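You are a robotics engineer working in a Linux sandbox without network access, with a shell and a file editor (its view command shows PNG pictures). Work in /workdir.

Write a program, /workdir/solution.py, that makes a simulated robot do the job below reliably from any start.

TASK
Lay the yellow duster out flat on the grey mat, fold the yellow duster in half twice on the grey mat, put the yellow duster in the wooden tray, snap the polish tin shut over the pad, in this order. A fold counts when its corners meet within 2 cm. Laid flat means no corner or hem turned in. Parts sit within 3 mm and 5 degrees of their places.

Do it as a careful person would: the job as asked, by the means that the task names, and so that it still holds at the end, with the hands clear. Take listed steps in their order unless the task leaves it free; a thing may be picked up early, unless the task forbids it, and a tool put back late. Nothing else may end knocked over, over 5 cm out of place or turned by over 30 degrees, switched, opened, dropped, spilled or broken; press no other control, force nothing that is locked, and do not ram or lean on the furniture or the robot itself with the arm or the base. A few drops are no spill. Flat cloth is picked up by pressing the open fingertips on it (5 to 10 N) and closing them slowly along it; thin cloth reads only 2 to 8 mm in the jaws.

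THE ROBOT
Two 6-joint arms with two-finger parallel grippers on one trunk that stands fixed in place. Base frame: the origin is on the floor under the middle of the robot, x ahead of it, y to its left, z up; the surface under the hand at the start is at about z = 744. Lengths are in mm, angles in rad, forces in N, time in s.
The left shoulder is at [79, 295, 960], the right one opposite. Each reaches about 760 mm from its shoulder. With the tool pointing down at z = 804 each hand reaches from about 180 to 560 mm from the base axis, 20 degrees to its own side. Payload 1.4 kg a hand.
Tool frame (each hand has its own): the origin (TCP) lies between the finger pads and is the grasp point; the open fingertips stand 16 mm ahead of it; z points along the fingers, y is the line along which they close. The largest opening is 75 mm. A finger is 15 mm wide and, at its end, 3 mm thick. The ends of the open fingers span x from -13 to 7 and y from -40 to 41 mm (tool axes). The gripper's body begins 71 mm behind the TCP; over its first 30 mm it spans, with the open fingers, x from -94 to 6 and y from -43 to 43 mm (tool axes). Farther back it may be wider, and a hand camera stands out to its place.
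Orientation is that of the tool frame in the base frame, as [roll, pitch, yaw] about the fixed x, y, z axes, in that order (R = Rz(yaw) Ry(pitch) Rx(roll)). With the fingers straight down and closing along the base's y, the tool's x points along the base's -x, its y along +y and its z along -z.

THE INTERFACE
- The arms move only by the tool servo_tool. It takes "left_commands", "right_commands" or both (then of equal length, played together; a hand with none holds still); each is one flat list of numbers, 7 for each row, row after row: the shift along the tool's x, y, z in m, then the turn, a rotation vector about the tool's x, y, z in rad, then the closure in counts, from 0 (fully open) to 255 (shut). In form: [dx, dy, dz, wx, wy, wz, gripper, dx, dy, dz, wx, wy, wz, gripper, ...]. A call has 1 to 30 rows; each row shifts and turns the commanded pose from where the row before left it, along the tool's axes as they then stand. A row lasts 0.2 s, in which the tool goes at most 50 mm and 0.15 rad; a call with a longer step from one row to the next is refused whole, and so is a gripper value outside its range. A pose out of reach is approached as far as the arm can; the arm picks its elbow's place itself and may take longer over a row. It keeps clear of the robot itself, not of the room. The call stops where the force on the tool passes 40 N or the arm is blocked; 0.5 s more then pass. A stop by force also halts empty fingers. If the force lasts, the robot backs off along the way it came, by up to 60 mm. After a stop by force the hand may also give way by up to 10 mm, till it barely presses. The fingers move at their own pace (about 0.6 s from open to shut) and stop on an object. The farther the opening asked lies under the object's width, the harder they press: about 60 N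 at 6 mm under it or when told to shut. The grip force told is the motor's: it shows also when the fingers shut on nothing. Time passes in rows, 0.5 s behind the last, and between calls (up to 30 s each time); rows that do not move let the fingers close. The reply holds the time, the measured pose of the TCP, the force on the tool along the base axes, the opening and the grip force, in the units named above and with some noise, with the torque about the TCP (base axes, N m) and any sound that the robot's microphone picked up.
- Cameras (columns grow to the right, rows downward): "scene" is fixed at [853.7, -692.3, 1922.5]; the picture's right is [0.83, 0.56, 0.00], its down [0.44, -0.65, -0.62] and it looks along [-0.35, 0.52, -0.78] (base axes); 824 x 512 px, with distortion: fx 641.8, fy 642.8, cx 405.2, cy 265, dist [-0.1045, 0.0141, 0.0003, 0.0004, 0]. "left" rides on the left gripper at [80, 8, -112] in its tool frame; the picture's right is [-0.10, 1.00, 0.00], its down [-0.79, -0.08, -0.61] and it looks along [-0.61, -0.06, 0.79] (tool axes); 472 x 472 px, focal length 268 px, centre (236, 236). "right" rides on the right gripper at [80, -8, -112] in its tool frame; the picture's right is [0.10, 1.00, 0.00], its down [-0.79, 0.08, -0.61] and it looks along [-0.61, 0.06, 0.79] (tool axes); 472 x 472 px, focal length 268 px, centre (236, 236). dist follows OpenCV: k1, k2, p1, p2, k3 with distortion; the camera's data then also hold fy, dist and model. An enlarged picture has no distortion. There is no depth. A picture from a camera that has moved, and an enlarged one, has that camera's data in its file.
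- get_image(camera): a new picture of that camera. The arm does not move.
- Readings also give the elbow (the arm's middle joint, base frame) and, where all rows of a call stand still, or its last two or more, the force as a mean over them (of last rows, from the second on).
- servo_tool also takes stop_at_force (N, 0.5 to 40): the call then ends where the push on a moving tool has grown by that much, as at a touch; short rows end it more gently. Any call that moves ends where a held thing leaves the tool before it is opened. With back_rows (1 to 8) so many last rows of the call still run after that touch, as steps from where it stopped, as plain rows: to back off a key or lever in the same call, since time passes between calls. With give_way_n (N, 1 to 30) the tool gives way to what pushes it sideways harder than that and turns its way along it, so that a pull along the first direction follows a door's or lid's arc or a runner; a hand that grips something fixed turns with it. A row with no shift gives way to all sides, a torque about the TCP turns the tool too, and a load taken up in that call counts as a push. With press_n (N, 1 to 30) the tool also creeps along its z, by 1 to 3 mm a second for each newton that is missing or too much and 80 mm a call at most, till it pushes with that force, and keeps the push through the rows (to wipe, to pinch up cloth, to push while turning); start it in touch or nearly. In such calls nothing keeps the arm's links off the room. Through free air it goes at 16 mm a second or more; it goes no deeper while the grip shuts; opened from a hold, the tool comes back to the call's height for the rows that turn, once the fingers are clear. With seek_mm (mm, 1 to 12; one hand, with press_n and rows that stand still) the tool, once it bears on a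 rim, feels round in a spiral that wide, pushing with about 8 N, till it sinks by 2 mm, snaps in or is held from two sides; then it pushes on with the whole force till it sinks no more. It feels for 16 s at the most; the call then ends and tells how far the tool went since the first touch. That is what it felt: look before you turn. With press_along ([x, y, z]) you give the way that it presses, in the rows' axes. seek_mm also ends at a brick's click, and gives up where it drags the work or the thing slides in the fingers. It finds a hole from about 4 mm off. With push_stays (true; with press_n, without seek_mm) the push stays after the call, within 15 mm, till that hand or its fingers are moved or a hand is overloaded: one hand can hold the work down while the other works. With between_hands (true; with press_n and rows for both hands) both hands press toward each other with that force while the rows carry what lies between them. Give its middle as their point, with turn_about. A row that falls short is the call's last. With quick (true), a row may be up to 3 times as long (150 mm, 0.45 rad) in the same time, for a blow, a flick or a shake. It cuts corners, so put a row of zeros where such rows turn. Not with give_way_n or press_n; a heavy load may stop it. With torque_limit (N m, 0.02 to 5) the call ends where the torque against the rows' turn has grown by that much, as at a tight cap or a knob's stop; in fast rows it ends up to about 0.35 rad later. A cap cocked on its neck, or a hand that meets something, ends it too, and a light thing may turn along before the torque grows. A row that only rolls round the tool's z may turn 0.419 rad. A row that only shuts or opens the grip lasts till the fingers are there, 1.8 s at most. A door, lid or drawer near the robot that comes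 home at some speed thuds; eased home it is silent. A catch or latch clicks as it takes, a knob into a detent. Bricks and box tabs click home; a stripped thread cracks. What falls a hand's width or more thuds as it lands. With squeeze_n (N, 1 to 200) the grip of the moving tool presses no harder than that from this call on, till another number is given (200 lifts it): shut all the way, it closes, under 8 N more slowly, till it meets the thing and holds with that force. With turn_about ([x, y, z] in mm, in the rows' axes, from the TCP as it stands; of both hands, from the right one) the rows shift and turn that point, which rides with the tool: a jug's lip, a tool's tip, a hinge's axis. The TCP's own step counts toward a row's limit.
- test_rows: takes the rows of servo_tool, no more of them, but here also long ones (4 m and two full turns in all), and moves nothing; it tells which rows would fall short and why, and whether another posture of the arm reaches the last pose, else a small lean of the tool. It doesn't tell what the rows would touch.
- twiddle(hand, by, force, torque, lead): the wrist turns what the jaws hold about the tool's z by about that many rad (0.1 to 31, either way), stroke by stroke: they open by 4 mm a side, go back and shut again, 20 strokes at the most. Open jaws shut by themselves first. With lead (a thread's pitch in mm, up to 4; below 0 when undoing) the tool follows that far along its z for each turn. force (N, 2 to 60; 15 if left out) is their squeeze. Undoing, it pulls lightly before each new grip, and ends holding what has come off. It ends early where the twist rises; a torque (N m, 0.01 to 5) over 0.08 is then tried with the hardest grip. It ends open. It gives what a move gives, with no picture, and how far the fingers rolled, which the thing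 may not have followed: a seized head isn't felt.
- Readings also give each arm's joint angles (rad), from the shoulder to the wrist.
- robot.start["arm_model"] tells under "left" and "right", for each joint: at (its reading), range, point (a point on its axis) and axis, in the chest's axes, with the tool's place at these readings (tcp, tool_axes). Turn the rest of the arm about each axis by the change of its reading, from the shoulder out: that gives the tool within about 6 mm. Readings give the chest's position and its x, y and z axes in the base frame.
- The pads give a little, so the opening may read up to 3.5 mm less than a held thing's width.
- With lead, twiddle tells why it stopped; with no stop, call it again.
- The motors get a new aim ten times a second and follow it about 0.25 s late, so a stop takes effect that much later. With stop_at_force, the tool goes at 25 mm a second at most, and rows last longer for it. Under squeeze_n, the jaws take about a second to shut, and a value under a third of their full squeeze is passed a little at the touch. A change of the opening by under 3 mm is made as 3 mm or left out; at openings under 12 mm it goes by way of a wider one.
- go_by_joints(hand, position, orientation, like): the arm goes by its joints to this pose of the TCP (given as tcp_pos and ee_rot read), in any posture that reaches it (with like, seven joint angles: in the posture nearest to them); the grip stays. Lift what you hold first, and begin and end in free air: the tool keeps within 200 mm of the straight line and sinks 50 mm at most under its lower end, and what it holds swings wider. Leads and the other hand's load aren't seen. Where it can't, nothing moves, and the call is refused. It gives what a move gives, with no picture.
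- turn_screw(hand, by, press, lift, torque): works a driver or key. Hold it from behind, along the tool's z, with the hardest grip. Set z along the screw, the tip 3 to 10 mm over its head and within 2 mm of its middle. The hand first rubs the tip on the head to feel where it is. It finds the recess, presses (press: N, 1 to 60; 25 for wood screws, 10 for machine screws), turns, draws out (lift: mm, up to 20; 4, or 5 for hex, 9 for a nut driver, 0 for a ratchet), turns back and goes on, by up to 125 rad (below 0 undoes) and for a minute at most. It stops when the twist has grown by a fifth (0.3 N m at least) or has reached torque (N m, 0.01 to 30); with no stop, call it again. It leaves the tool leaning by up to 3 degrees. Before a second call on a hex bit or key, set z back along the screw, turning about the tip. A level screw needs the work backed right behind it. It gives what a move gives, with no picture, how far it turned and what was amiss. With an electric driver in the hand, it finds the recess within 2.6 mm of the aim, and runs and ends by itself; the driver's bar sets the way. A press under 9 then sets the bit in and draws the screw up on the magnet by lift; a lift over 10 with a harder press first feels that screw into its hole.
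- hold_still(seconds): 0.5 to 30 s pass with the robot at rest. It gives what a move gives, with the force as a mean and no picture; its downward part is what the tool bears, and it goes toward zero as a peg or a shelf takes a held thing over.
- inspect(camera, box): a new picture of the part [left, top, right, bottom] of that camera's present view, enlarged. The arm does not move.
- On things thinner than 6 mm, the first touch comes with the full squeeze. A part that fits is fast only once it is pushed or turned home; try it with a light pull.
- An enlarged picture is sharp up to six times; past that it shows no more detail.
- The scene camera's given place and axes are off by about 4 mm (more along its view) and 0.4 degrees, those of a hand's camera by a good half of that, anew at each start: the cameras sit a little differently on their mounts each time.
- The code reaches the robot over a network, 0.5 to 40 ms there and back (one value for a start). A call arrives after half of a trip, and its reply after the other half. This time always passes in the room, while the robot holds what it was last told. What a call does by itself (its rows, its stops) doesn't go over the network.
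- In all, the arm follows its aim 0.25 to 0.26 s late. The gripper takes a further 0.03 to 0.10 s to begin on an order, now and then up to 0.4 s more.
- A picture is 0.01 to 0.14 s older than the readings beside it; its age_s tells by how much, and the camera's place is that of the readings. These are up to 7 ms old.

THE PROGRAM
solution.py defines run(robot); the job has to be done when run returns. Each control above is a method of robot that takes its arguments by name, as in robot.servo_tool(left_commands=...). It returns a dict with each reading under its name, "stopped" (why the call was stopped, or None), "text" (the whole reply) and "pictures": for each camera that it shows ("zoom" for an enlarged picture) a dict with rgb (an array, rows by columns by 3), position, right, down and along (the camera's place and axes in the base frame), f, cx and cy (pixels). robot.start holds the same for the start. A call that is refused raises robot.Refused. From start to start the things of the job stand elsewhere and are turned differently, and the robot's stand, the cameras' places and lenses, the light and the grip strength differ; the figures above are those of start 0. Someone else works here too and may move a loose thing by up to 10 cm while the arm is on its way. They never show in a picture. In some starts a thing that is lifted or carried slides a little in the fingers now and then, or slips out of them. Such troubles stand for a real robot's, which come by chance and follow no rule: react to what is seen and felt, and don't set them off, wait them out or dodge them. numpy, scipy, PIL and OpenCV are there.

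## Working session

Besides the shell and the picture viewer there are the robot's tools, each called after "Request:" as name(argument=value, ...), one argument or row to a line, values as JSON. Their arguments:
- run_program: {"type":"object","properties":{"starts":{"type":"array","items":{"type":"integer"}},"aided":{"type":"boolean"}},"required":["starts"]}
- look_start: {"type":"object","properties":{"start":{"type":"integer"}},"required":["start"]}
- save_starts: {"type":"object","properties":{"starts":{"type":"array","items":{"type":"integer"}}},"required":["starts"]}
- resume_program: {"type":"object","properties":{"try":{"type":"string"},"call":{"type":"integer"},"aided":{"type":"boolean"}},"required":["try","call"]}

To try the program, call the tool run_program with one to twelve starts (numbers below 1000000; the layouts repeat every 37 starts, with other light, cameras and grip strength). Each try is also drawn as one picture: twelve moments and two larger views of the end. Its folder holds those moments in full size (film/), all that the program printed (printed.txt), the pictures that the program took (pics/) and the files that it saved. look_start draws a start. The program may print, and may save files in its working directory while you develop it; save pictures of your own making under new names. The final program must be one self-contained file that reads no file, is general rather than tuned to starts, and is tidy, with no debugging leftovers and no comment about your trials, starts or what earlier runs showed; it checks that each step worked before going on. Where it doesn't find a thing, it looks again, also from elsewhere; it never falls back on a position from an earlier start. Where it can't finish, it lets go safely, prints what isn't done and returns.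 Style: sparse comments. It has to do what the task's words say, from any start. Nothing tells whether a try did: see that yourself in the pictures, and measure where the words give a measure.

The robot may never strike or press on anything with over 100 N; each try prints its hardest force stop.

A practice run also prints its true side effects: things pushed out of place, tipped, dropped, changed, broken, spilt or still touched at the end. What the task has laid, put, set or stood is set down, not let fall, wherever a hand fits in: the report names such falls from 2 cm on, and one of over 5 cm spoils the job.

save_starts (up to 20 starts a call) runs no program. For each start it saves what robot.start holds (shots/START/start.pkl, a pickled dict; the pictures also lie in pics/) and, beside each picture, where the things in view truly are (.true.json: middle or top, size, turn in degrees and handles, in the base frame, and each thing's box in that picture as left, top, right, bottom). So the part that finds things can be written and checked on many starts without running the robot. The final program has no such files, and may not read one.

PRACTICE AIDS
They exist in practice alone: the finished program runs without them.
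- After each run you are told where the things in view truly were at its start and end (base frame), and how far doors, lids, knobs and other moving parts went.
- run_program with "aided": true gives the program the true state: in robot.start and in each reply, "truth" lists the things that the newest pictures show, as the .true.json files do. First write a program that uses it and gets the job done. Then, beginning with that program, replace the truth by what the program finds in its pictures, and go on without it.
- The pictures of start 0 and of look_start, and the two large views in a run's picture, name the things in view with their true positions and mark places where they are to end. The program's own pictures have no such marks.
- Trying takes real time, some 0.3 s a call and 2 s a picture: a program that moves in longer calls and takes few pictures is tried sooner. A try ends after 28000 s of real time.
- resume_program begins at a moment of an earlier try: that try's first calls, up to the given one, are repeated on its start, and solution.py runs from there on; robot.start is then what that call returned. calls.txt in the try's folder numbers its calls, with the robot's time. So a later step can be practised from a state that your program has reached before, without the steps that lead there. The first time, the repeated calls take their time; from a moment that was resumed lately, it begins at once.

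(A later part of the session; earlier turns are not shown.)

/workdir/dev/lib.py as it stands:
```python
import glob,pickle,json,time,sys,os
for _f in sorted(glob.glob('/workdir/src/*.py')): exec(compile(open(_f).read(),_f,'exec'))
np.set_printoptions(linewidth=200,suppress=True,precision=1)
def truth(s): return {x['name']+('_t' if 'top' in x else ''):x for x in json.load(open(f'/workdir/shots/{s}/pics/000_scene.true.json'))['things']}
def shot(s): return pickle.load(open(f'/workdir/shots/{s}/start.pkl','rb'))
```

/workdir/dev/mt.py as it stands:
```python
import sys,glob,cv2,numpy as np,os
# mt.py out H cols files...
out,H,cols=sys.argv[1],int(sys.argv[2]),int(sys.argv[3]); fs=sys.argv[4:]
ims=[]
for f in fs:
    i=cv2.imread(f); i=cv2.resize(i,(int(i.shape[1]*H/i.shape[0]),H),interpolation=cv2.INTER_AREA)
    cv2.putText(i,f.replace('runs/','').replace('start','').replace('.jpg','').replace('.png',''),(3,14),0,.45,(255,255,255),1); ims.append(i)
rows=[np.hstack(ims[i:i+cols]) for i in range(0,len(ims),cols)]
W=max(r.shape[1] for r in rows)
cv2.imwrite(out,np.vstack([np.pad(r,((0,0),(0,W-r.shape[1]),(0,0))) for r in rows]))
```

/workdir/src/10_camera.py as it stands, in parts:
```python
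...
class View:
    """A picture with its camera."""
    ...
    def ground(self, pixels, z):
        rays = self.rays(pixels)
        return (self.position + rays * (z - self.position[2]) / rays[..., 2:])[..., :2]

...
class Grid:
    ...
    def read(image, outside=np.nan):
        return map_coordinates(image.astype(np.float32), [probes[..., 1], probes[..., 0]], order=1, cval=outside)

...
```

Request:
run_program(
  starts=[2,3,11,22,0,5],
  aided=true,
)

```text
start 2: the program ran to its end; ended at 140 s after 103 calls; force stops 0; side effects: none; picture: runs/009_start2/film.png
truly, at the start (base frame, mm): yellow duster middle [457.0, -2.0, 767.0], its own corners [[429.0, 36.0, 748.0], [360.0, -41.0, 756.0], [452.0, -18.0, 803.0], [579.0, 76.0, 747.0]], 26% lying open; grey mat top [545.0, -125.0, 744.0], turned -90.0 degrees; wooden tray top [560.0, 270.0, 746.0], turned -90.0 degrees; polish tin middle [365.0, 301.0, 763.0], turned 13.0 degrees; round pad middle [383.0, 193.0, 748.0], turned -48.0 degrees; polish tin lid middle [382.0, 429.0, 746.0], turned 132.0 degrees; wooden tray middle [560.0, 270.0, 755.0], turned -90.0 degrees
truly, at the end (base frame, mm): yellow duster middle [487.0, -299.0, 765.0], its own corners [[419.0, -337.0, 745.0], [481.0, -255.0, 746.0], [546.0, -252.0, 746.0], [472.0, -306.0, 755.0]], 22% lying open; grey mat top [545.0, -125.0, 744.0], turned -90.0 degrees; wooden tray top [560.0, 270.0, 746.0], turned -90.0 degrees; polish tin middle [365.0, 301.0, 763.0], turned 13.0 degrees; round pad middle [383.0, 193.0, 748.0], turned -48.0 degrees; polish tin lid middle [382.0, 429.0, 746.0], turned 132.0 degrees; left chest side middle [545.0, -505.0, 813.0], turned -90.0 degrees
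Traceback (most recent call last):
  File "solution.py", line 728, in run
    try: main(Spy(robot))
         ~~~~^^^^^^^^^^^^
  File "solution.py", line 754, in main
    if not b.pick(LEFT,tipA,o): return
           ~~~~~~^^^^^^^^^^^^^
  File "solution.py", line 662, in pick
    self.hover({hand: aim})
    ~~~~~~~~~~^^^^^^^^^^^^^
  File "solution.py", line 632, in hover
    raise Setback(f'the duster is out of the {hand} arm\'s reach')
<run_path>.Setback: the duster is out of the left arm's reach

start 3: the program ran to its end; ended at 22 s after 22 calls; force stops 0; side effects: none; picture: runs/009_start3/film.png
truly, at the start (base frame, mm): yellow duster middle [429.0, -57.0, 765.0], its own corners [[398.0, -18.0, 746.0], [331.0, -108.0, 746.0], [433.0, -54.0, 776.0], [549.0, -18.0, 746.0]], 25% lying open; grey mat top [495.0, -175.0, 744.0], turned -90.0 degrees; wooden tray top [510.0, 220.0, 746.0], turned -90.0 degrees; polish tin middle [269.0, 237.0, 763.0], turned -148.0 degrees; round pad middle [338.0, 120.0, 748.0], turned 163.0 degrees; polish tin lid middle [333.0, 366.0, 746.0], turned 95.0 degrees; wooden tray middle [510.0, 220.0, 755.0], turned -90.0 degrees
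truly, at the end (base frame, mm): yellow duster middle [429.0, -57.0, 765.0], its own corners [[398.0, -18.0, 746.0], [331.0, -108.0, 746.0], [433.0, -54.0, 776.0], [549.0, -18.0, 746.0]], 25% lying open; grey mat top [495.0, -175.0, 744.0], turned -90.0 degrees; wooden tray top [510.0, 220.0, 746.0], turned -90.0 degrees; polish tin middle [269.0, 237.0, 763.0], turned -148.0 degrees; round pad middle [338.0, 120.0, 748.0], turned 163.0 degrees; polish tin lid middle [333.0, 366.0, 746.0], turned 95.0 degrees; left chest side middle [495.0, -555.0, 813.0], turned -90.0 degrees; chest partition middle [495.0, -615.0, 796.0], turned -90.0 degrees
Traceback (most recent call last):
  File "solution.py", line 728, in run
    try: main(Spy(robot))
         ~~~~^^^^^^^^^^^^
  File "solution.py", line 742, in main
    rig.go({LEFT:(vec(330,330,1000),tool(0,.2),OPEN)})
    ~~~~~~^^^^^^^^^^^^^^^^^^^^^^^^^^^^^^^^^^^^^^^^^^^^
  File "solution.py", line 422, in go
    raise Setback('the arm was stopped on its way')
<run_path>.Setback: the arm was stopped on its way

start 11: the program ran to its end; ended at 153 s after 101 calls; force stops 0; side effects: none; picture: runs/009_start11/film.png
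truly, at the start (base frame, mm): yellow duster middle [444.0, 9.0, 766.0], its own corners [[390.0, 36.0, 745.0], [386.0, -88.0, 756.0], [537.0, -45.0, 748.0], [502.0, 141.0, 751.0]], 30% lying open; grey mat top [495.0, -125.0, 744.0], turned -90.0 degrees; wooden tray top [510.0, 270.0, 746.0], turned -90.0 degrees; polish tin middle [335.0, 248.0, 763.0], turned -85.0 degrees; round pad middle [345.0, 169.0, 748.0], turned -10.0 degrees; polish tin lid middle [300.0, 336.0, 746.0], turned 73.0 degrees; wooden tray middle [510.0, 270.0, 755.0], turned -90.0 degrees
truly, at the end (base frame, mm): yellow duster middle [454.0, -329.0, 765.0], its own corners [[396.0, -356.0, 756.0], [431.0, -310.0, 764.0], [423.0, -326.0, 790.0], [439.0, -253.0, 760.0]], 16% lying open; grey mat top [495.0, -125.0, 744.0], turned -90.0 degrees; wooden tray top [510.0, 270.0, 746.0], turned -90.0 degrees; polish tin middle [335.0, 248.0, 763.0], turned -85.0 degrees; round pad middle [345.0, 169.0, 748.0], turned -10.0 degrees; polish tin lid middle [300.0, 336.0, 746.0], turned 73.0 degrees; left chest side middle [495.0, -505.0, 813.0], turned -90.0 degrees
Traceback (most recent call last):
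  File "solution.py", line 728, in run
    try: main(Spy(robot))
         ~~~~^^^^^^^^^^^^
  File "solution.py", line 754, in main
    if not b.pick(LEFT,tipA,o): return
           ~~~~~~^^^^^^^^^^^^^
  File "solution.py", line 662, in pick
    self.hover({hand: aim})
    ~~~~~~~~~~^^^^^^^^^^^^^
  File "solution.py", line 632, in hover
    raise Setback(f'the duster is out of the {hand} arm\'s reach')
<run_path>.Setback: the duster is out of the left arm's reach

start 22: the program ran to its end; ended at 137 s after 97 calls; force stops 0; side effects: none; picture: runs/009_start22/film.png
truly, at the start (base frame, mm): yellow duster middle [405.0, 46.0, 766.0], its own corners [[365.0, 88.0, 745.0], [310.0, -8.0, 748.0], [454.0, 45.0, 778.0], [524.0, 104.0, 745.0]], 25% lying open; grey mat top [495.0, -75.0, 744.0], turned -90.0 degrees; wooden tray top [510.0, 320.0, 746.0], turned -90.0 degrees; polish tin middle [299.0, 344.0, 763.0], turned -150.0 degrees; round pad middle [328.0, 240.0, 748.0], turned -9.0 degrees; polish tin lid middle [304.0, 447.0, 746.0], turned -121.0 degrees; wooden tray middle [510.0, 320.0, 755.0], turned -90.0 degrees
truly, at the end (base frame, mm): yellow duster middle [413.0, -332.0, 762.0], its own corners [[482.0, -322.0, 746.0], [445.0, -202.0, 745.0], [431.0, -387.0, 741.0], [397.0, -368.0, 742.0]], 22% lying open; grey mat top [495.0, -75.0, 744.0], turned -90.0 degrees; wooden tray top [510.0, 320.0, 746.0], turned -90.0 degrees; polish tin middle [299.0, 344.0, 763.0], turned -150.0 degrees; round pad middle [328.0, 240.0, 748.0], turned -9.0 degrees; polish tin lid middle [304.0, 447.0, 746.0], turned -121.0 degrees; left chest side middle [495.0, -455.0, 813.0], turned -90.0 degrees; chest cover board middle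 [345.0, -515.0, 757.0], turned -90.0 degrees; chest partition middle [495.0, -515.0, 796.0], turned -90.0 degrees
Traceback (most recent call last):
  File "solution.py", line 728, in run
    try: main(Spy(robot))
         ~~~~^^^^^^^^^^^^
  File "solution.py", line 754, in main
    if not b.pick(LEFT,tipA,o): return
           ~~~~~~^^^^^^^^^^^^^
  File "solution.py", line 662, in pick
    self.hover({hand: aim})
    ~~~~~~~~~~^^^^^^^^^^^^^
  File "solution.py", line 632, in hover
    raise Setback(f'the duster is out of the {hand} arm\'s reach')
<run_path>.Setback: the duster is out of the left arm's reach

start 0: the program ran to its end; ended at 148 s after 98 calls; force stops 0; side effects: none; picture: runs/009_start0/film.png
truly, at the start (base frame, mm): yellow duster middle [376.0, 24.0, 762.0], its own corners [[350.0, 71.0, 746.0], [274.0, -15.0, 731.0], [392.0, 24.0, 775.0], [497.0, 88.0, 741.0]], 29% lying open; grey mat top [545.0, -175.0, 744.0], turned -90.0 degrees; wooden tray top [560.0, 220.0, 746.0], turned -90.0 degrees; polish tin middle [387.0, 241.0, 763.0], turned -81.0 degrees; round pad middle [351.0, 147.0, 748.0], turned 101.0 degrees; polish tin lid middle [346.0, 335.0, 746.0], turned -28.0 degrees; wooden tray middle [560.0, 220.0, 755.0], turned -90.0 degrees
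truly, at the end (base frame, mm): yellow duster middle [492.0, -292.0, 764.0], its own corners [[539.0, -274.0, 758.0], [516.0, -167.0, 755.0], [444.0, -266.0, 745.0], [446.0, -414.0, 748.0]], 20% lying open; grey mat top [545.0, -175.0, 744.0], turned -90.0 degrees; wooden tray top [560.0, 220.0, 746.0], turned -90.0 degrees; polish tin middle [387.0, 241.0, 763.0], turned -81.0 degrees; round pad middle [351.0, 147.0, 748.0], turned 101.0 degrees; polish tin lid middle [346.0, 335.0, 746.0], turned -28.0 degrees
Traceback (most recent call last):
  File "solution.py", line 728, in run
    try: main(Spy(robot))
         ~~~~^^^^^^^^^^^^
  File "solution.py", line 754, in main
    if not b.pick(LEFT,tipA,o): return
           ~~~~~~^^^^^^^^^^^^^
  File "solution.py", line 662, in pick
    self.hover({hand: aim})
    ~~~~~~~~~~^^^^^^^^^^^^^
  File "solution.py", line 632, in hover
    raise Setback(f'the duster is out of the {hand} arm\'s reach')
<run_path>.Setback: the duster is out of the left arm's reach

start 5: the program ran to its end; ended at 93 s after 73 calls; force stops 0; side effects: none; picture: runs/009_start5/film.png
truly, at the start (base frame, mm): yellow duster middle [335.0, 16.0, 763.0], its own corners [[310.0, 67.0, 745.0], [239.0, -24.0, 745.0], [318.0, -130.0, 769.0], [449.0, 93.0, 749.0]], 32% lying open; grey mat top [495.0, -125.0, 744.0], turned -90.0 degrees; wooden tray top [510.0, 270.0, 746.0], turned -90.0 degrees; polish tin middle [334.0, 260.0, 763.0], turned -91.0 degrees; round pad middle [269.0, 171.0, 748.0], turned -172.0 degrees; polish tin lid middle [342.0, 363.0, 746.0], turned -3.0 degrees; wooden tray middle [510.0, 270.0, 755.0], turned -90.0 degrees
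truly, at the end (base frame, mm): yellow duster middle [370.0, -76.0, 755.0], its own corners [[299.0, 65.0, 752.0], [463.0, -49.0, 745.0], [476.0, -218.0, 745.0], [332.0, -184.0, 758.0]], 34% lying open; grey mat top [495.0, -125.0, 744.0], turned -90.0 degrees; wooden tray top [510.0, 270.0, 746.0], turned -90.0 degrees; polish tin middle [334.0, 260.0, 763.0], turned -91.0 degrees; round pad middle [269.0, 171.0, 748.0], turned -172.0 degrees; polish tin lid middle [342.0, 363.0, 746.0], turned -3.0 degrees; left chest side middle [495.0, -505.0, 813.0], turned -90.0 degrees
```

```bash
cd /workdir; cat runs/009_start2/log.txt | cut -c1-220 | head -70; tail -12 runs/009_start3/log.txt | cut -c1-300; grep -h -E "calibrated" runs/009*/log.txt; grep -E "kite|pinched|pressed" runs/009*/log.txt; python3 dev/mt.py view/a.jpg 330 5 runs/009_start2/v*.jpg
```

```text
  #2 servo_tool t=3.2 w=4 10  l[509, 59, 998] F[-1, 2, -1] g75.0 r[574, -269, 984] F[-2, 0, -2] g75.0
  #5 servo_tool t=5.4 w=6 8  l[520, 128, 892] F[-1, 0, 1] g75.0 r[492, -343, 870] F[1, 0, 0] g75.0
  #8 servo_tool t=7.8 w=9 9  l[466, 198, 1042] F[0, 0, 0] g75.0 r[491, -90, 1021] F[0, -1, 0] g75.0
  #11 servo_tool t=10.2 w=11 8  l[470, 187, 1087] F[2, -1, 1] g75.0 r[417, -325, 1090] F[0, 0, -1] g75.0
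calibrated left [ 0.2  0.5  0.5  0.6 -1.   1.4] [ 2.3 -6.5  3.1] [-0.1  0.2  0. ] [ 2.1 -0.5  1. ] 234
calibrated right [ 0.   0.8  1.5  1.2  1.2 -0.7] [13.8 -1.7  4.5] [ 0.  -0.  -0.1] [ 0.2  1.7 -2.4] 206
  #14 servo_tool t=16.8 w=26 7  l[300, 53, 1095] F[1, 0, 0] g75.0 r[364, -232, 1082] F[-1, 1, -1] g75.0
VIEW 1 #17 t=17 A=0.21 corners [[429, 36, 748], [360, -41, 756], [452, -18, 803], [579, 76, 747]] open 0.26 top 816.0
  #18 servo_tool t=19.3 w=31 7  l[325, 331, 1016] F[-1, 0, 0] g75.0
  #19 servo_tool t=22.4 w=35 13  r[526, -68, 848] F[0, 0, 0] g75.0
VIEW 2 #21 t=22 A=0.13 corners [[429, 36, 748], [360, -41, 756], [452, -18, 803], [579, 76, 747]] open 0.26 top 816.0
  #22 servo_tool t=27.8 w=41 22  r[470, -80, 840] F[2, 2, 0] g75.0
VIEW 3 #24 t=28 A=0.25 corners [[429, 36, 748], [360, -41, 756], [452, -18, 803], [579, 76, 747]] open 0.26 top 816.0
  #25 servo_tool t=30.1 w=44 7  r[520, -71, 843] F[2, 1, 0] g75.0
VIEW 4 #27 t=30 A=0.29 corners [[429, 36, 748], [360, -41, 756], [452, -18, 803], [579, 76, 747]] open 0.26 top 816.0
  #28 servo_tool t=31.5 w=47 2  r[520, -76, 804] F[0, 0, 0] g43.6
  #29 servo_tool t=32.5 w=49 2  r[523, -74, 779] F[-1, 0, 2] g43.6
  #30 servo_tool t=34.0 w=53 5 {'press_n': 6} r[524, -72, 765] F[-1, 0, 1] g43.6
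pressed right [525.4 -83.  740.8] aim [523.4 -85. ]
  #31 servo_tool t=36.9 w=60 6 {'press_n': 6} r[522, -74, 764] F[1, 1, 10] g3.2
pinched right [523.8 -84.9 740.1] gap 3.2
  #32 servo_tool t=41.6 w=73 21  r[473, 37, 1272] F[1, 1, 1] g2.4
SNAP 5 hang corners [[570, 64, 911], [491, 41, 935], [475, 78, 1194], [519, 20, 1095]] open 0.09 top 1272.0 [326.8 329.4 999.6] [ 504.5   44.  1249.4]
  #34 servo_tool t=46.0 w=91 19  r[442, -379, 798] F[-2, 0, 0] g2.4
  #35 servo_tool t=48.4 w=98 9  l[280, 36, 1098] F[0, 1, -2] g75.0
VIEW 6 #37 t=48 A=0.29 corners [[530, -71, 745], [463, -118, 745], [459, -290, 791], [502, -273, 745]] open 0.29 top 800.0
kite 332.11 2.4
  #38 servo_tool t=50.5 w=106 3  r[441, -379, 798] F[-1, -1, 0] g50.4
  #39 servo_tool t=51.7 w=107 3  r[438, -377, 898] F[1, 0, -1] g50.4
  #40 servo_tool t=53.6 w=109 7  l[300, 53, 1091] F[-1, 1, 0] g75.0 r[363, -229, 1081] F[0, 0, -1] g74.8
VIEW 7 #43 t=54 A=0.24 corners [[530, -71, 745], [463, -118, 745], [461, -292, 787], [502, -273, 745]] open 0.3 top 796.0
  #44 servo_tool t=56.1 w=113 7  l[329, 334, 1017] F[1, 0, 0] g75.0
  #45 servo_tool t=60.0 w=115 17  r[459, -100, 846] F[0, 0, 1] g74.8
VIEW 8 #47 t=60 A=0.29 corners [[530, -71, 745], [463, -118, 745], [461, -292, 787], [502, -273, 745]] open 0.3 top 796.0
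  #48 servo_tool t=61.5 w=118 2  r[446, -85, 800] F[-2, -1, 0] g43.6
  #49 servo_tool t=62.5 w=119 2  r[448, -86, 775] F[0, -1, 0] g43.6
  #50 servo_tool t=64.0 w=122 5 {'press_n': 6} r[448, -86, 764] F[-2, -1, 5] g43.6
pressed right [448.9 -97.9 742.1] aim [448. -98.]
  #51 servo_tool t=67.3 w=130 6 {'press_n': 6} r[450, -85, 764] F[-2, 0, 7] g2.2
pinched right [450.6 -97.4 741.6] gap 2.2
  #52 servo_tool t=72.1 w=144 21  r[482, 39, 1274] F[-1, 0, 0] g2.2
SNAP 9 hang corners [[441, 78, 1114], [459, 52, 1140], [512, 58, 881], [558, -3, 864]] open 0.12 top 1266.0 [330.2 332.2 999.5] [ 513.    46.2 1251. ]
  #54 servo_tool t=76.5 w=156 19  r[435, -381, 800] F[-2, 0, 1] g2.2
  #55 servo_tool t=78.8 w=162 9  l[279, 32, 1096] F[-1, 2, -1] g75.0
VIEW 10 #57 t=79 A=0.35 corners [[541, -264, 749], [494, -297, 752], [487, -76, 745], [506, -141, 745]] open 0.37 top 796.0
kite 322.29 2.2
  #58 servo_tool t=80.5 w=168 3  r[435, -382, 799] F[0, 1, 1] g50.2
  #59 servo_tool t=81.6 w=169 3  r[430, -378, 897] F[1, 0, 0] g50.2
  #60 servo_tool t=83.6 w=171 7  l[302, 54, 1092] F[0, -1, 1] g75.0 r[368, -234, 1083] F[0, 0, -1] g75.0
VIEW 11 #63 t=84 A=0.32 corners [[541, -264, 753], [495, -297, 752], [487, -76, 745], [506, -141, 745]] open 0.37 top 783.0
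  #64 servo_tool t=86.1 w=175 7  l[327, 331, 1014] F[-1, -1, -1] g75.0
  #65 servo_tool t=88.6 w=176 10  r[377, -78, 844] F[0, 0, 0] g75.0
VIEW 12 #67 t=89 A=0.35 corners [[541, -264, 753], [495, -297, 752], [487, -76, 745], [506, -141, 745]] open 0.37 top 783.0
  #68 servo_tool t=89.9 w=179 2  r[373, -76, 804] F[-1, 0, 1] g44.0
  #69 servo_tool t=90.9 w=180 2  r[372, -73, 772] F[0, 0, 0] g44.0
  #70 servo_tool t=92.4 w=186 5 {'press_n': 6} r[372, -73, 765] F[-1, -1, 8] g44.2
pressed right [372.6 -88.6 742.9] aim [374.4 -90.4]
  #71 servo_tool t=95.3 w=196 6 {'press_n': 6} r[369, -75, 765] F[-2, -2, 7] g2.2
pinched right [369.3 -90.7 743.1] gap 2.2
  #72 servo_tool t=100.7 w=210 24  r[478, 37, 1279] F[-1, -1, -1] g2.2
SNAP 13 hang corners [[524, 66, 908], [550, 47, 934], [485, 58, 1137], [485, 16, 1099]] open 0.11 top 1274.0 [328.6 329.  997.3] [ 509.5   44.4 1256.4]
  #74 servo_tool t=105.0 w=224 19  r[440, -384, 801] F[-2, 0, 1] g2.2
  #75 servo_tool t=107.4 w=231 9  l[281, 36, 1098] F[0, -1, 1] g75.0
VIEW 14 #77 t=107 A=0.29 corners [[522, -92, 749], [522, -138, 745], [441, -284, 754], [466, -274, 750]] open 0.27 top 796.0
kite 293.59 2.2
  #78 servo_tool t=109.5 w=238 3  r[441, -384, 800] F[-2, 0, 0] g50.2
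  #79 servo_tool t=110.7 w=239 3  r[436, -383, 900] F[0, 0, 0] g50.2
  #80 servo_tool t=112.6 w=240 7  l[302, 51, 1094] F[0, 1, -1] g75.0 r[366, -231, 1079] F[1, 0, -1] g75.0
VIEW 15 #83 t=113 A=0.24 corners [[521, -92, 749], [522, -138, 745], [441, -284, 755], [466, -274, 749]] open 0.28 top 792.0
  #84 servo_tool t=115.1 w=243 7  l[330, 331, 1019] F[-2, 0, -1] g75.0
  #22 servo_tool t=22.2 w=38 6  l[143, 198, 1104] F[0, 1, 0] g75.0 the left forearm leant on something, up to 26 N hardest press of base, trunk or arm so far: 86 N stops so far: 5 stopped in row 2 (left hand): the arm was blocked; the commanded pose is now the measured one
Traceback (most recent call last):
  File "solution.py", line 728, in run
    try: main(Spy(robot))
         ~~~~^^^^^^^^^^^^
  File "solution.py", line 742, in main
    rig.go({LEFT:(vec(330,330,1000),tool(0,.2),OPEN)})
    ~~~~~~^^^^^^^^^^^^^^^^^^^^^^^^^^^^^^^^^^^^^^^^^^^^
  File "solution.py", line 422, in go
    raise Setback('the arm was stopped on its way')
<run_path>.Setback: the arm was stopped on its way

calibrated left [ 0.5 -0.2  1.3  2.  -1.5 -0.7] [16.3 -9.6  2.1] [0.2 0.1 0. ] [ 1.  -1.  -1.4] 256
calibrated right [-0.1  1.  -0.6 -0.5  0.3  0.2] [ 5.8 -0.5  3.1] [ 0.  -0.1 -0. ] [-0.4  0.9 -0.8] 211
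calibrated left [ 1.8  1.7 -2.7 -1.5  1.4 -2.4] [-7.  -4.4 -1.4] [-0.1  0.1 -0. ] [ 1.3 -0.5 -2.2] 196
calibrated right [-0.6  1.9 -1.3  1.  -1.5  0.2] [ 2.7 -3.2  3.2] [-0.  -0.1 -0. ] [-0.4  1.8 -1.6] 170
calibrated left [ 0.2  0.5  0.5  0.6 -1.   1.4] [ 2.3 -6.5  3.1] [-0.1  0.2  0. ] [ 2.1 -0.5  1. ] 234
calibrated right [ 0.   0.8  1.5  1.2  1.2 -0.7] [13.8 -1.7  4.5] [ 0.  -0.  -0.1] [ 0.2  1.7 -2.4] 206
calibrated left [ 0.3  0.8 -1.1 -0.6 -1.9  2.2] [  1.9 -13.4   0.2] [-0.1  0.2  0.1] [ 1.1 -1.5 -2.3] 185
calibrated right [ 0.1  1.  -1.2  0.5  0.7 -0.3] [ 5.4 -1.9 -1.1] [-0.1  0.  -0. ] [ 0.1  1.5 -2. ] 183
calibrated left [ 0.6  0.2 -0.  -1.   0.1 -4.8] [ 5.1 -5.7 -3.5] [ 0.3  0.2 -0. ] [ 1.5 -2.4 -1.8] 234
calibrated right [ 0.2  1.   0.3 -1.1 -0.1 -3.4] [ 2.  -4.5  6.5] [ 0.1 -0.2 -0.1] [-0.2  1.1 -1.6] 203
calibrated left [ 0.9  0.6  0.5 -0.4 -0.1  3.7] [ 6.1 -2.9  0.9] [0.3 0.1 0.1] [ 0.5 -2.3 -1.6] 221
calibrated right [ 0.2  1.5 -1.2 -1.5 -0.3  1.2] [-1.1  3.   0.7] [0.1 0.  0. ] [ 1.8  0.3 -2. ] 182
runs/009_start0/log.txt:pressed right [436.3 -49.5 744.4] aim [436.1 -48.1]
runs/009_start0/log.txt:pinched right [435.4 -51.  744.3] gap 6.5
runs/009_start0/log.txt:kite 285.66 3.2
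runs/009_start0/log.txt:pressed right [ 435.6 -171.3  743.1] aim [ 435.5 -170.2]
runs/009_start0/log.txt:pinched right [ 435.2 -168.4  743.5] gap 3.3
runs/009_start0/log.txt:kite 308.53 3.1
runs/009_start0/log.txt:pressed right [ 471.1 -154.5  744.6] aim [ 472.7 -155. ]
runs/009_start0/log.txt:pinched right [ 469.  -157.7  743.9] gap 3.3
runs/009_start0/log.txt:kite 281.68 3.0
runs/009_start0/log.txt:pressed right [ 448.7 -209.1  743.8] aim [ 448.9 -208.3]
runs/009_start0/log.txt:pinched right [ 452.5 -206.   745.4] gap 4.0
runs/009_start0/log.txt:kite 258.04 3.9
runs/009_start11/log.txt:pressed right [531.2 -70.1 741.1] aim [529.  -71.1]
runs/009_start11/log.txt:pinched right [529.  -70.6 740.7] gap 2.8
runs/009_start11/log.txt:kite 330.63 2.8
runs/009_start11/log.txt:pressed right [450.9 -67.5 742.2] aim [450.7 -67.9]
runs/009_start11/log.txt:pinched right [448.5 -70.6 741.1] gap 2.0
runs/009_start11/log.txt:kite 313.23 2.0
runs/009_start11/log.txt:pressed right [ 386.1 -120.8  742.7] aim [ 384.8 -122. ]
runs/009_start11/log.txt:pinched right [ 386.8 -119.4  742.3] gap 2.2
runs/009_start11/log.txt:kite 254.11 2.2
runs/009_start11/log.txt:pressed right [ 415.9 -209.8  741. ] aim [ 414.6 -209.2]
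runs/009_start11/log.txt:pinched right [ 415.8 -209.2  742.4] gap 7.4
runs/009_start11/log.txt:kite 162.75 4.6
runs/009_start2/log.txt:pressed right [525.4 -83.  740.8] aim [523.4 -85. ]
runs/009_start2/log.txt:pinched right [523.8 -84.9 740.1] gap 3.2
runs/009_start2/log.txt:kite 332.11 2.4
runs/009_start2/log.txt:pressed right [448.9 -97.9 742.1] aim [448. -98.]
runs/009_start2/log.txt:pinched right [450.6 -97.4 741.6] gap 2.2
runs/009_start2/log.txt:kite 322.29 2.2
runs/009_start2/log.txt:pressed right [372.6 -88.6 742.9] aim [374.4 -90.4]
runs/009_start2/log.txt:pinched right [369.3 -90.7 743.1] gap 2.2
runs/009_start2/log.txt:kite 293.59 2.2
runs/009_start2/log.txt:pressed right [ 462.9 -179.3  741.7] aim [ 462.6 -180.1]
runs/009_start2/log.txt:pinched right [ 467.3 -174.9  741.5] gap 3.2
runs/009_start2/log.txt:kite 210.05 3.2
runs/009_start22/log.txt:pressed right [451.1 -22.7 742.8] aim [451.2 -22.7]
runs/009_start22/log.txt:pinched right [450.2 -24.5 744. ] gap 6.6
runs/009_start22/log.txt:kite 281.25 2.8
runs/009_start22/log.txt:pressed right [ 380.2 -172.5  742.6] aim [ 381.3 -172.8]
runs/009_start22/log.txt:pinched right [ 377.1 -172.5  742.8] gap 2.1
runs/009_start22/log.txt:kite 297.5 2.1
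runs/009_start22/log.txt:pressed right [ 437.3 -176.   744.1] aim [ 439.8 -176.9]
runs/009_start22/log.txt:pinched right [ 437.8 -174.9  742.7] gap 2.4
runs/009_start22/log.txt:kite 170.08 2.4
runs/009_start22/log.txt:pressed right [ 432.8 -298.4  753. ] aim [ 428.4 -299.3]
runs/009_start22/log.txt:pinched right [ 430.5 -298.3  750.9] gap 8.0
runs/009_start22/log.txt:kite 166.45 4.2
runs/009_start5/log.txt:pressed right [338.3 -85.9 741.6] aim [338.6 -84.7]
runs/009_start5/log.txt:pinched right [338.6 -86.2 741.2] gap 2.3
runs/009_start5/log.txt:kite 377.35 2.3
runs/009_start5/log.txt:pressed left [445.9 -21.9 742.7] aim [447.6 -23. ]
runs/009_start5/log.txt:pinched left [446.5 -21.  742.9] gap 4.0
runs/009_start5/log.txt:pressed right [ 459.7 -104.6  739.8] aim [ 459.4 -103.5]
runs/009_start5/log.txt:pinched right [ 458.7 -103.9  740. ] gap 1.7
```

View /workdir/view/a.jpg

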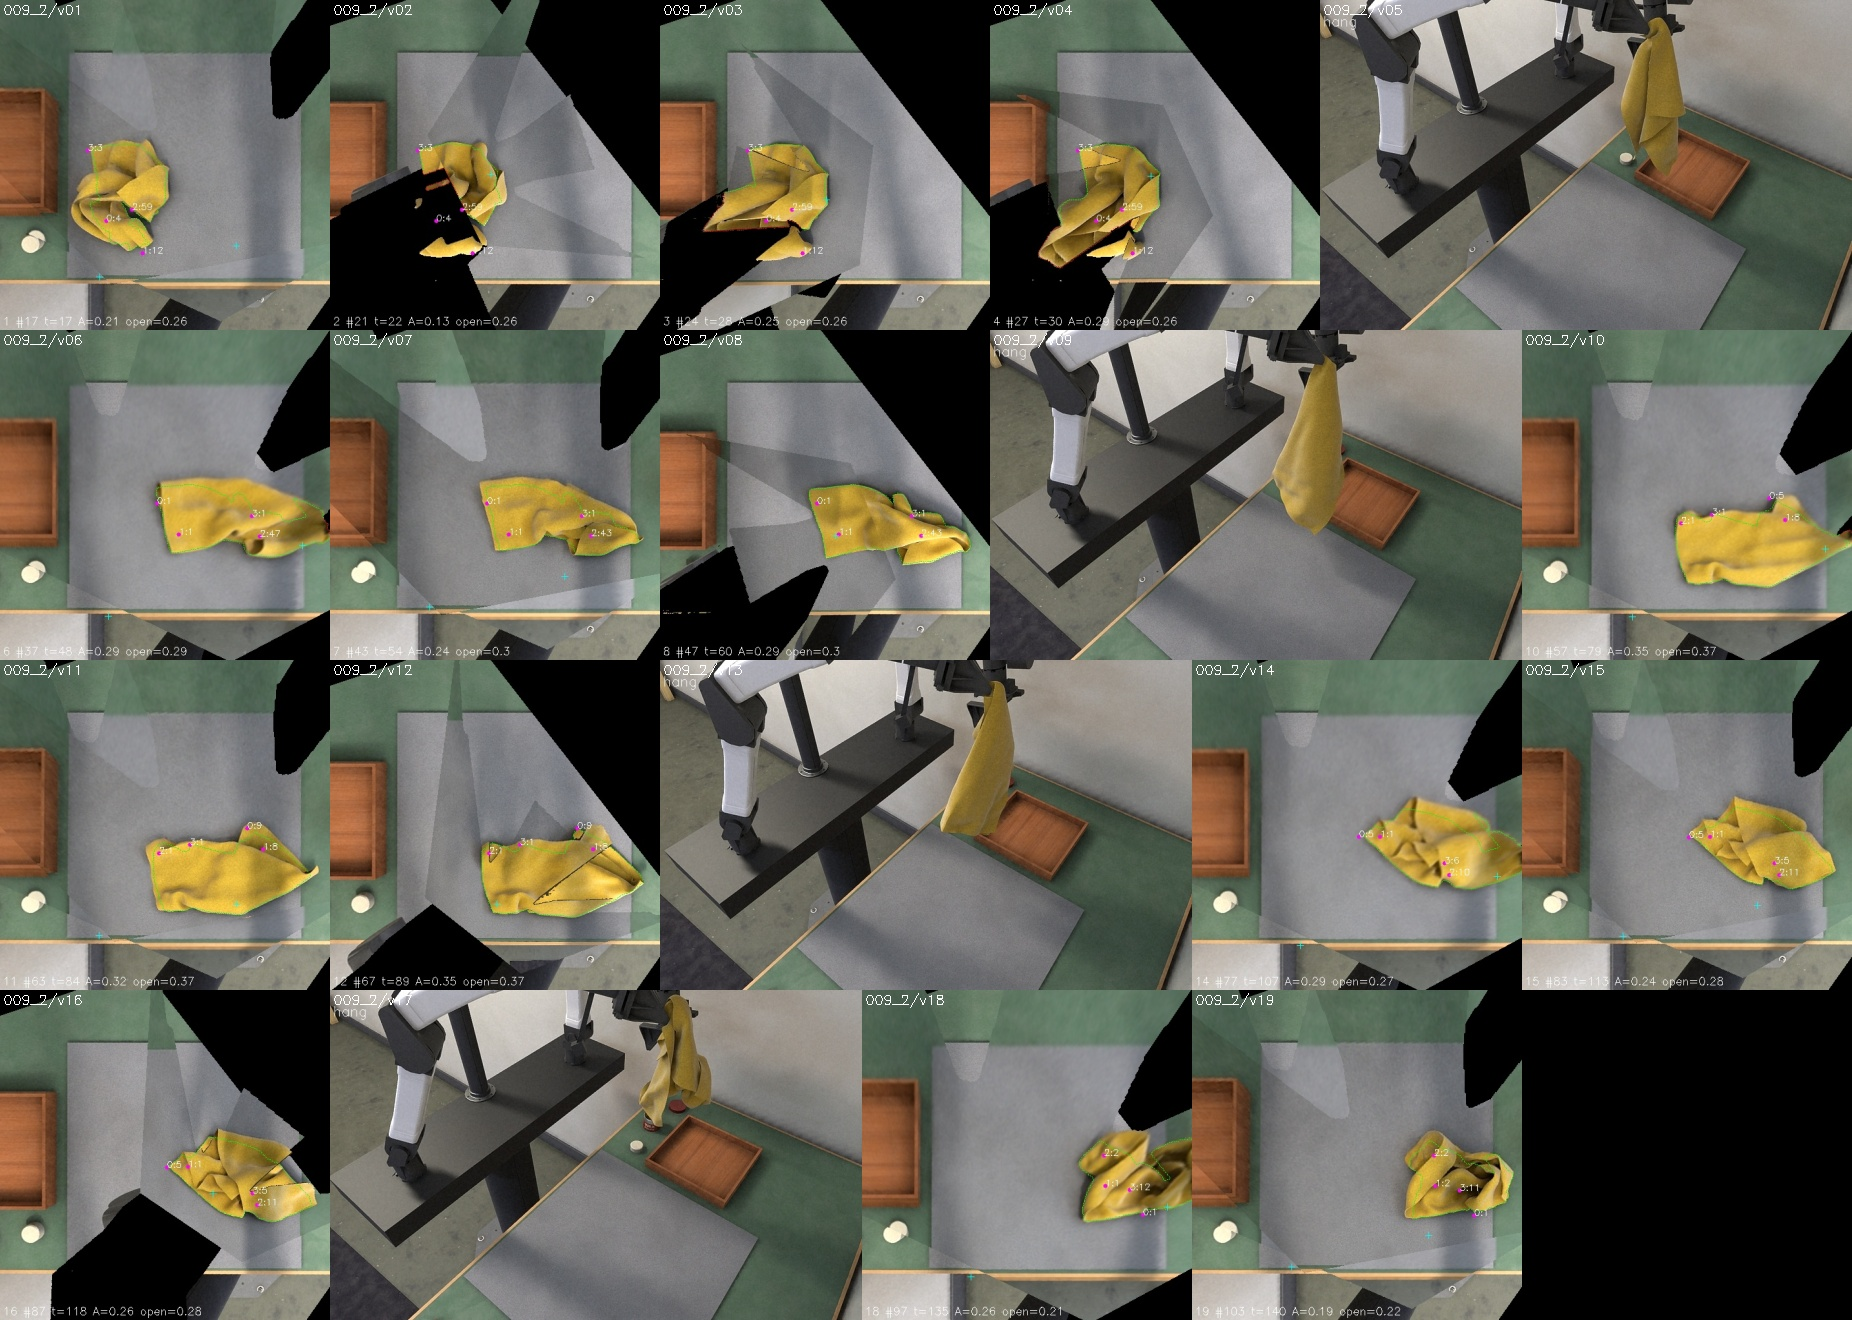

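```bash
cd /workdir; cat runs/009_start3/log.txt | cut -c1-330 | head -14; grep -E "stretch|SNAP|VIEW|dist" runs/009_start5/log.txt | cut -c1-220;  python3 dev/mt.py view/a.jpg 330 5 runs/009_start5/v*.jpg runs/009_start3/film/*11*
python3 - <<'EOF'
exec(open('/workdir/dev/lib.py').read())
v=View(shot(0)['pictures']['scene'])
for z in (850,855,860): print(v.ground([254,192],z),v.ground([238,180],z),v.ground([264,176],z))
EOF
```

```text
  #2 servo_tool t=3.0 w=5 9  l[482, 25, 990] F[-1, 2, -2] g75.0 r[547, -319, 978] F[2, 0, 0] g75.0
  #5 servo_tool t=5.2 w=7 8  l[479, 70, 888] F[0, 0, 0] g75.0 r[459, -397, 863] F[-2, 0, 0] g75.0
  #8 servo_tool t=7.7 w=10 9  l[438, 158, 1037] F[-1, 0, -1] g75.0 r[483, -112, 1002] F[0, 0, 0] g75.0
  #11 servo_tool t=9.9 w=12 8  l[436, 153, 1085] F[1, -1, -1] g75.0 r[388, -358, 1091] F[0, -1, 0] g75.0
calibrated left [ 0.6  0.2 -0.  -1.   0.1 -4.8] [ 5.1 -5.7 -3.5] [ 0.3  0.2 -0. ] [ 1.5 -2.4 -1.8] 234
calibrated right [ 0.2  1.   0.3 -1.1 -0.1 -3.4] [ 2.  -4.5  6.5] [ 0.1 -0.2 -0.1] [-0.2  1.1 -1.6] 203
  #14 servo_tool t=17.0 w=30 22  l[143, 193, 1114] F[8, 0, 2] g75.0 r[361, -320, 1084] F[-2, -1, -1] g75.0 left hand out of reach, approached as far as the arm can: row 8 (row 8: joint 4 at its end (1 is at the shoulder); short by 24.0 mm and 0.017 rad) the left forearm leant on something, up to 108 N hardest press of base, trun
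  #15 servo_tool t=18.3 w=32 15  l[140, 191, 1112] F[-3, -2, 2] g75.0 r[360, -320, 1084] F[-1, -1, -1] g75.0 left hand out of reach, approached as far as the arm can: row 1 (row 1: joint 4 at its end (1 is at the shoulder); short by 30.0 mm and 0.035 rad) the left forearm leant on something, up to 74 N hardest press of base, tru
  #16 servo_tool t=19.1 w=33 15  l[135, 191, 1112] F[1, -1, 0] g75.0 r[358, -314, 1084] F[1, -1, 1] g75.0 left hand out of reach, approached as far as the arm can: row 1 (row 1: joint 4 at its end (1 is at the shoulder); short by 34.0 mm and 0.035 rad) the left forearm leant on something, up to 23 N hardest press of base, trunk 
VIEW 1 #19 t=19 A=0.21 corners [[398, -18, 746], [331, -108, 746], [433, -54, 776], [549, -18, 746]] open 0.25 top 802.0
  #20 servo_tool t=20.6 w=37 7  l[138, 194, 1110] F[-1, -3, 0] g75.0 the left forearm leant on something, up to 23 N hardest press of base, trunk or arm so far: 86 N stops so far: 3 stopped in row 2 (left hand): the arm was blocked (forearm on something outside); the commanded pose is now the measured one
  #21 servo_tool t=21.4 w=37 7  l[140, 195, 1108] F[-1, -1, 0] g75.0 the left forearm leant on something, up to 20 N hardest press of base, trunk or arm so far: 86 N stops so far: 4 stopped in row 2 (left hand): the arm was blocked; the commanded pose is now the measured one
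  #22 servo_tool t=22.2 w=38 6  l[143, 198, 1104] F[0, 1, 0] g75.0 the left forearm leant on something, up to 26 N hardest press of base, trunk or arm so far: 86 N stops so far: 5 stopped in row 2 (left hand): the arm was blocked; the commanded pose is now the measured one
Traceback (most recent call last):
VIEW 1 #17 t=18 A=0.33 corners [[310, 67, 745], [239, -24, 745], [318, -130, 769], [449, 93, 749]] open 0.32 top 807.0
VIEW 2 #21 t=23 A=0.31 corners [[310, 67, 745], [239, -24, 745], [318, -130, 769], [449, 93, 749]] open 0.32 top 807.0
SNAP 3 hang corners [[454, 111, 857], [482, 36, 1000], [460, 13, 1225], [459, 20, 972]] open 0.11 top 1280.0 [ 329.   329.8 1001.5] [ 485.6   47.  1251.4]
VIEW 4 #31 t=41 A=0.32 corners [[435, -6, 745], [440, -163, 747], [372, -411, 792], [430, -174, 745]] open 0.36 top 800.0
VIEW 5 #34 t=45 A=0.34 corners [[435, -6, 745], [440, -163, 747], [372, -411, 792], [430, -174, 745]] open 0.36 top 800.0
dist 365.39
SNAP 6 two corners [[539, 53, 1093], [548, -136, 878], [518, -302, 1092], [588, -76, 905]] open 0.16 top 1134.0 [ 563.5   57.3 1098.9] [ 563.1 -277.9 1096.6]
stretch 350.46 [-1.3  0.  -0.8] [-2.2  1.3 -1.6]
stretch 365.29 [-0.6  0.3 -1.5] [1.5 1.1 1.6]
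stretch 377.8 [-2.5  0.2 -2.1] [0.2 0.  0.8]
stretch 390.22 [-0.4 -0.5 -1.3] [ 0.   1.8 -1.4]
stretch 399.71 [-1.5 -1.  -1.8] [-0.4  1.8  0.7]
SNAP 7 taut corners [[537, 50, 1093], [547, -162, 907], [517, -366, 1090], [583, -129, 932]] open 0.12 top 1139.0 [ 562.1   54.7 1099. ] [ 560.6 -345.  1095.8]
VIEW 8 #53 t=70 A=0.32 corners [[286, 59, 766], [435, -159, 746], [299, -366, 763], [476, -120, 766]] open 0.35 top 784.0
VIEW 9 #56 t=73 A=0.36 corners [[286, 59, 766], [435, -159, 746], [299, -366, 763], [476, -120, 766]] open 0.35 top 784.0
SNAP 10 two corners [[539, 13, 1126], [542, -32, 880], [548, -201, 822], [573, -228, 1156]] open 0.11 top 1170.0 [ 566.1   22.4 1134. ] [ 573.3 -217.5 1133.8]
stretch 242.73 [ -2.4 -12.1  -1.4] [-0.2 13.7  0. ]
SNAP 11 taut corners [[537, 10, 1126], [556, -19, 879], [541, -217, 826], [573, -232, 1160]] open 0.11 top 1170.0 [ 564.5   19.9 1134.2] [ 573.4 -222.7 1138. ]
VIEW 12 #72 t=92 A=0.32 corners [[299, 65, 752], [463, -49, 745], [476, -218, 745], [332, -184, 758]] open 0.34 top 787.0
SNAP 13 end corners [[299, 65, 752], [463, -49, 745], [476, -218, 745], [332, -184, 758]] open 0.34 top 787.0 [ 285.4   51.  1077.1] [ 302.  -244.7 1072.1]
[-40.7  -3.7] [-101.1    5. ] [-57.6  50.3]
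[-36.5  -6.9] [-96.6   1.8] [-53.3  46.9]
[-32.4 -10.1] [-92.2  -1.5] [-49.1  43.4]
```

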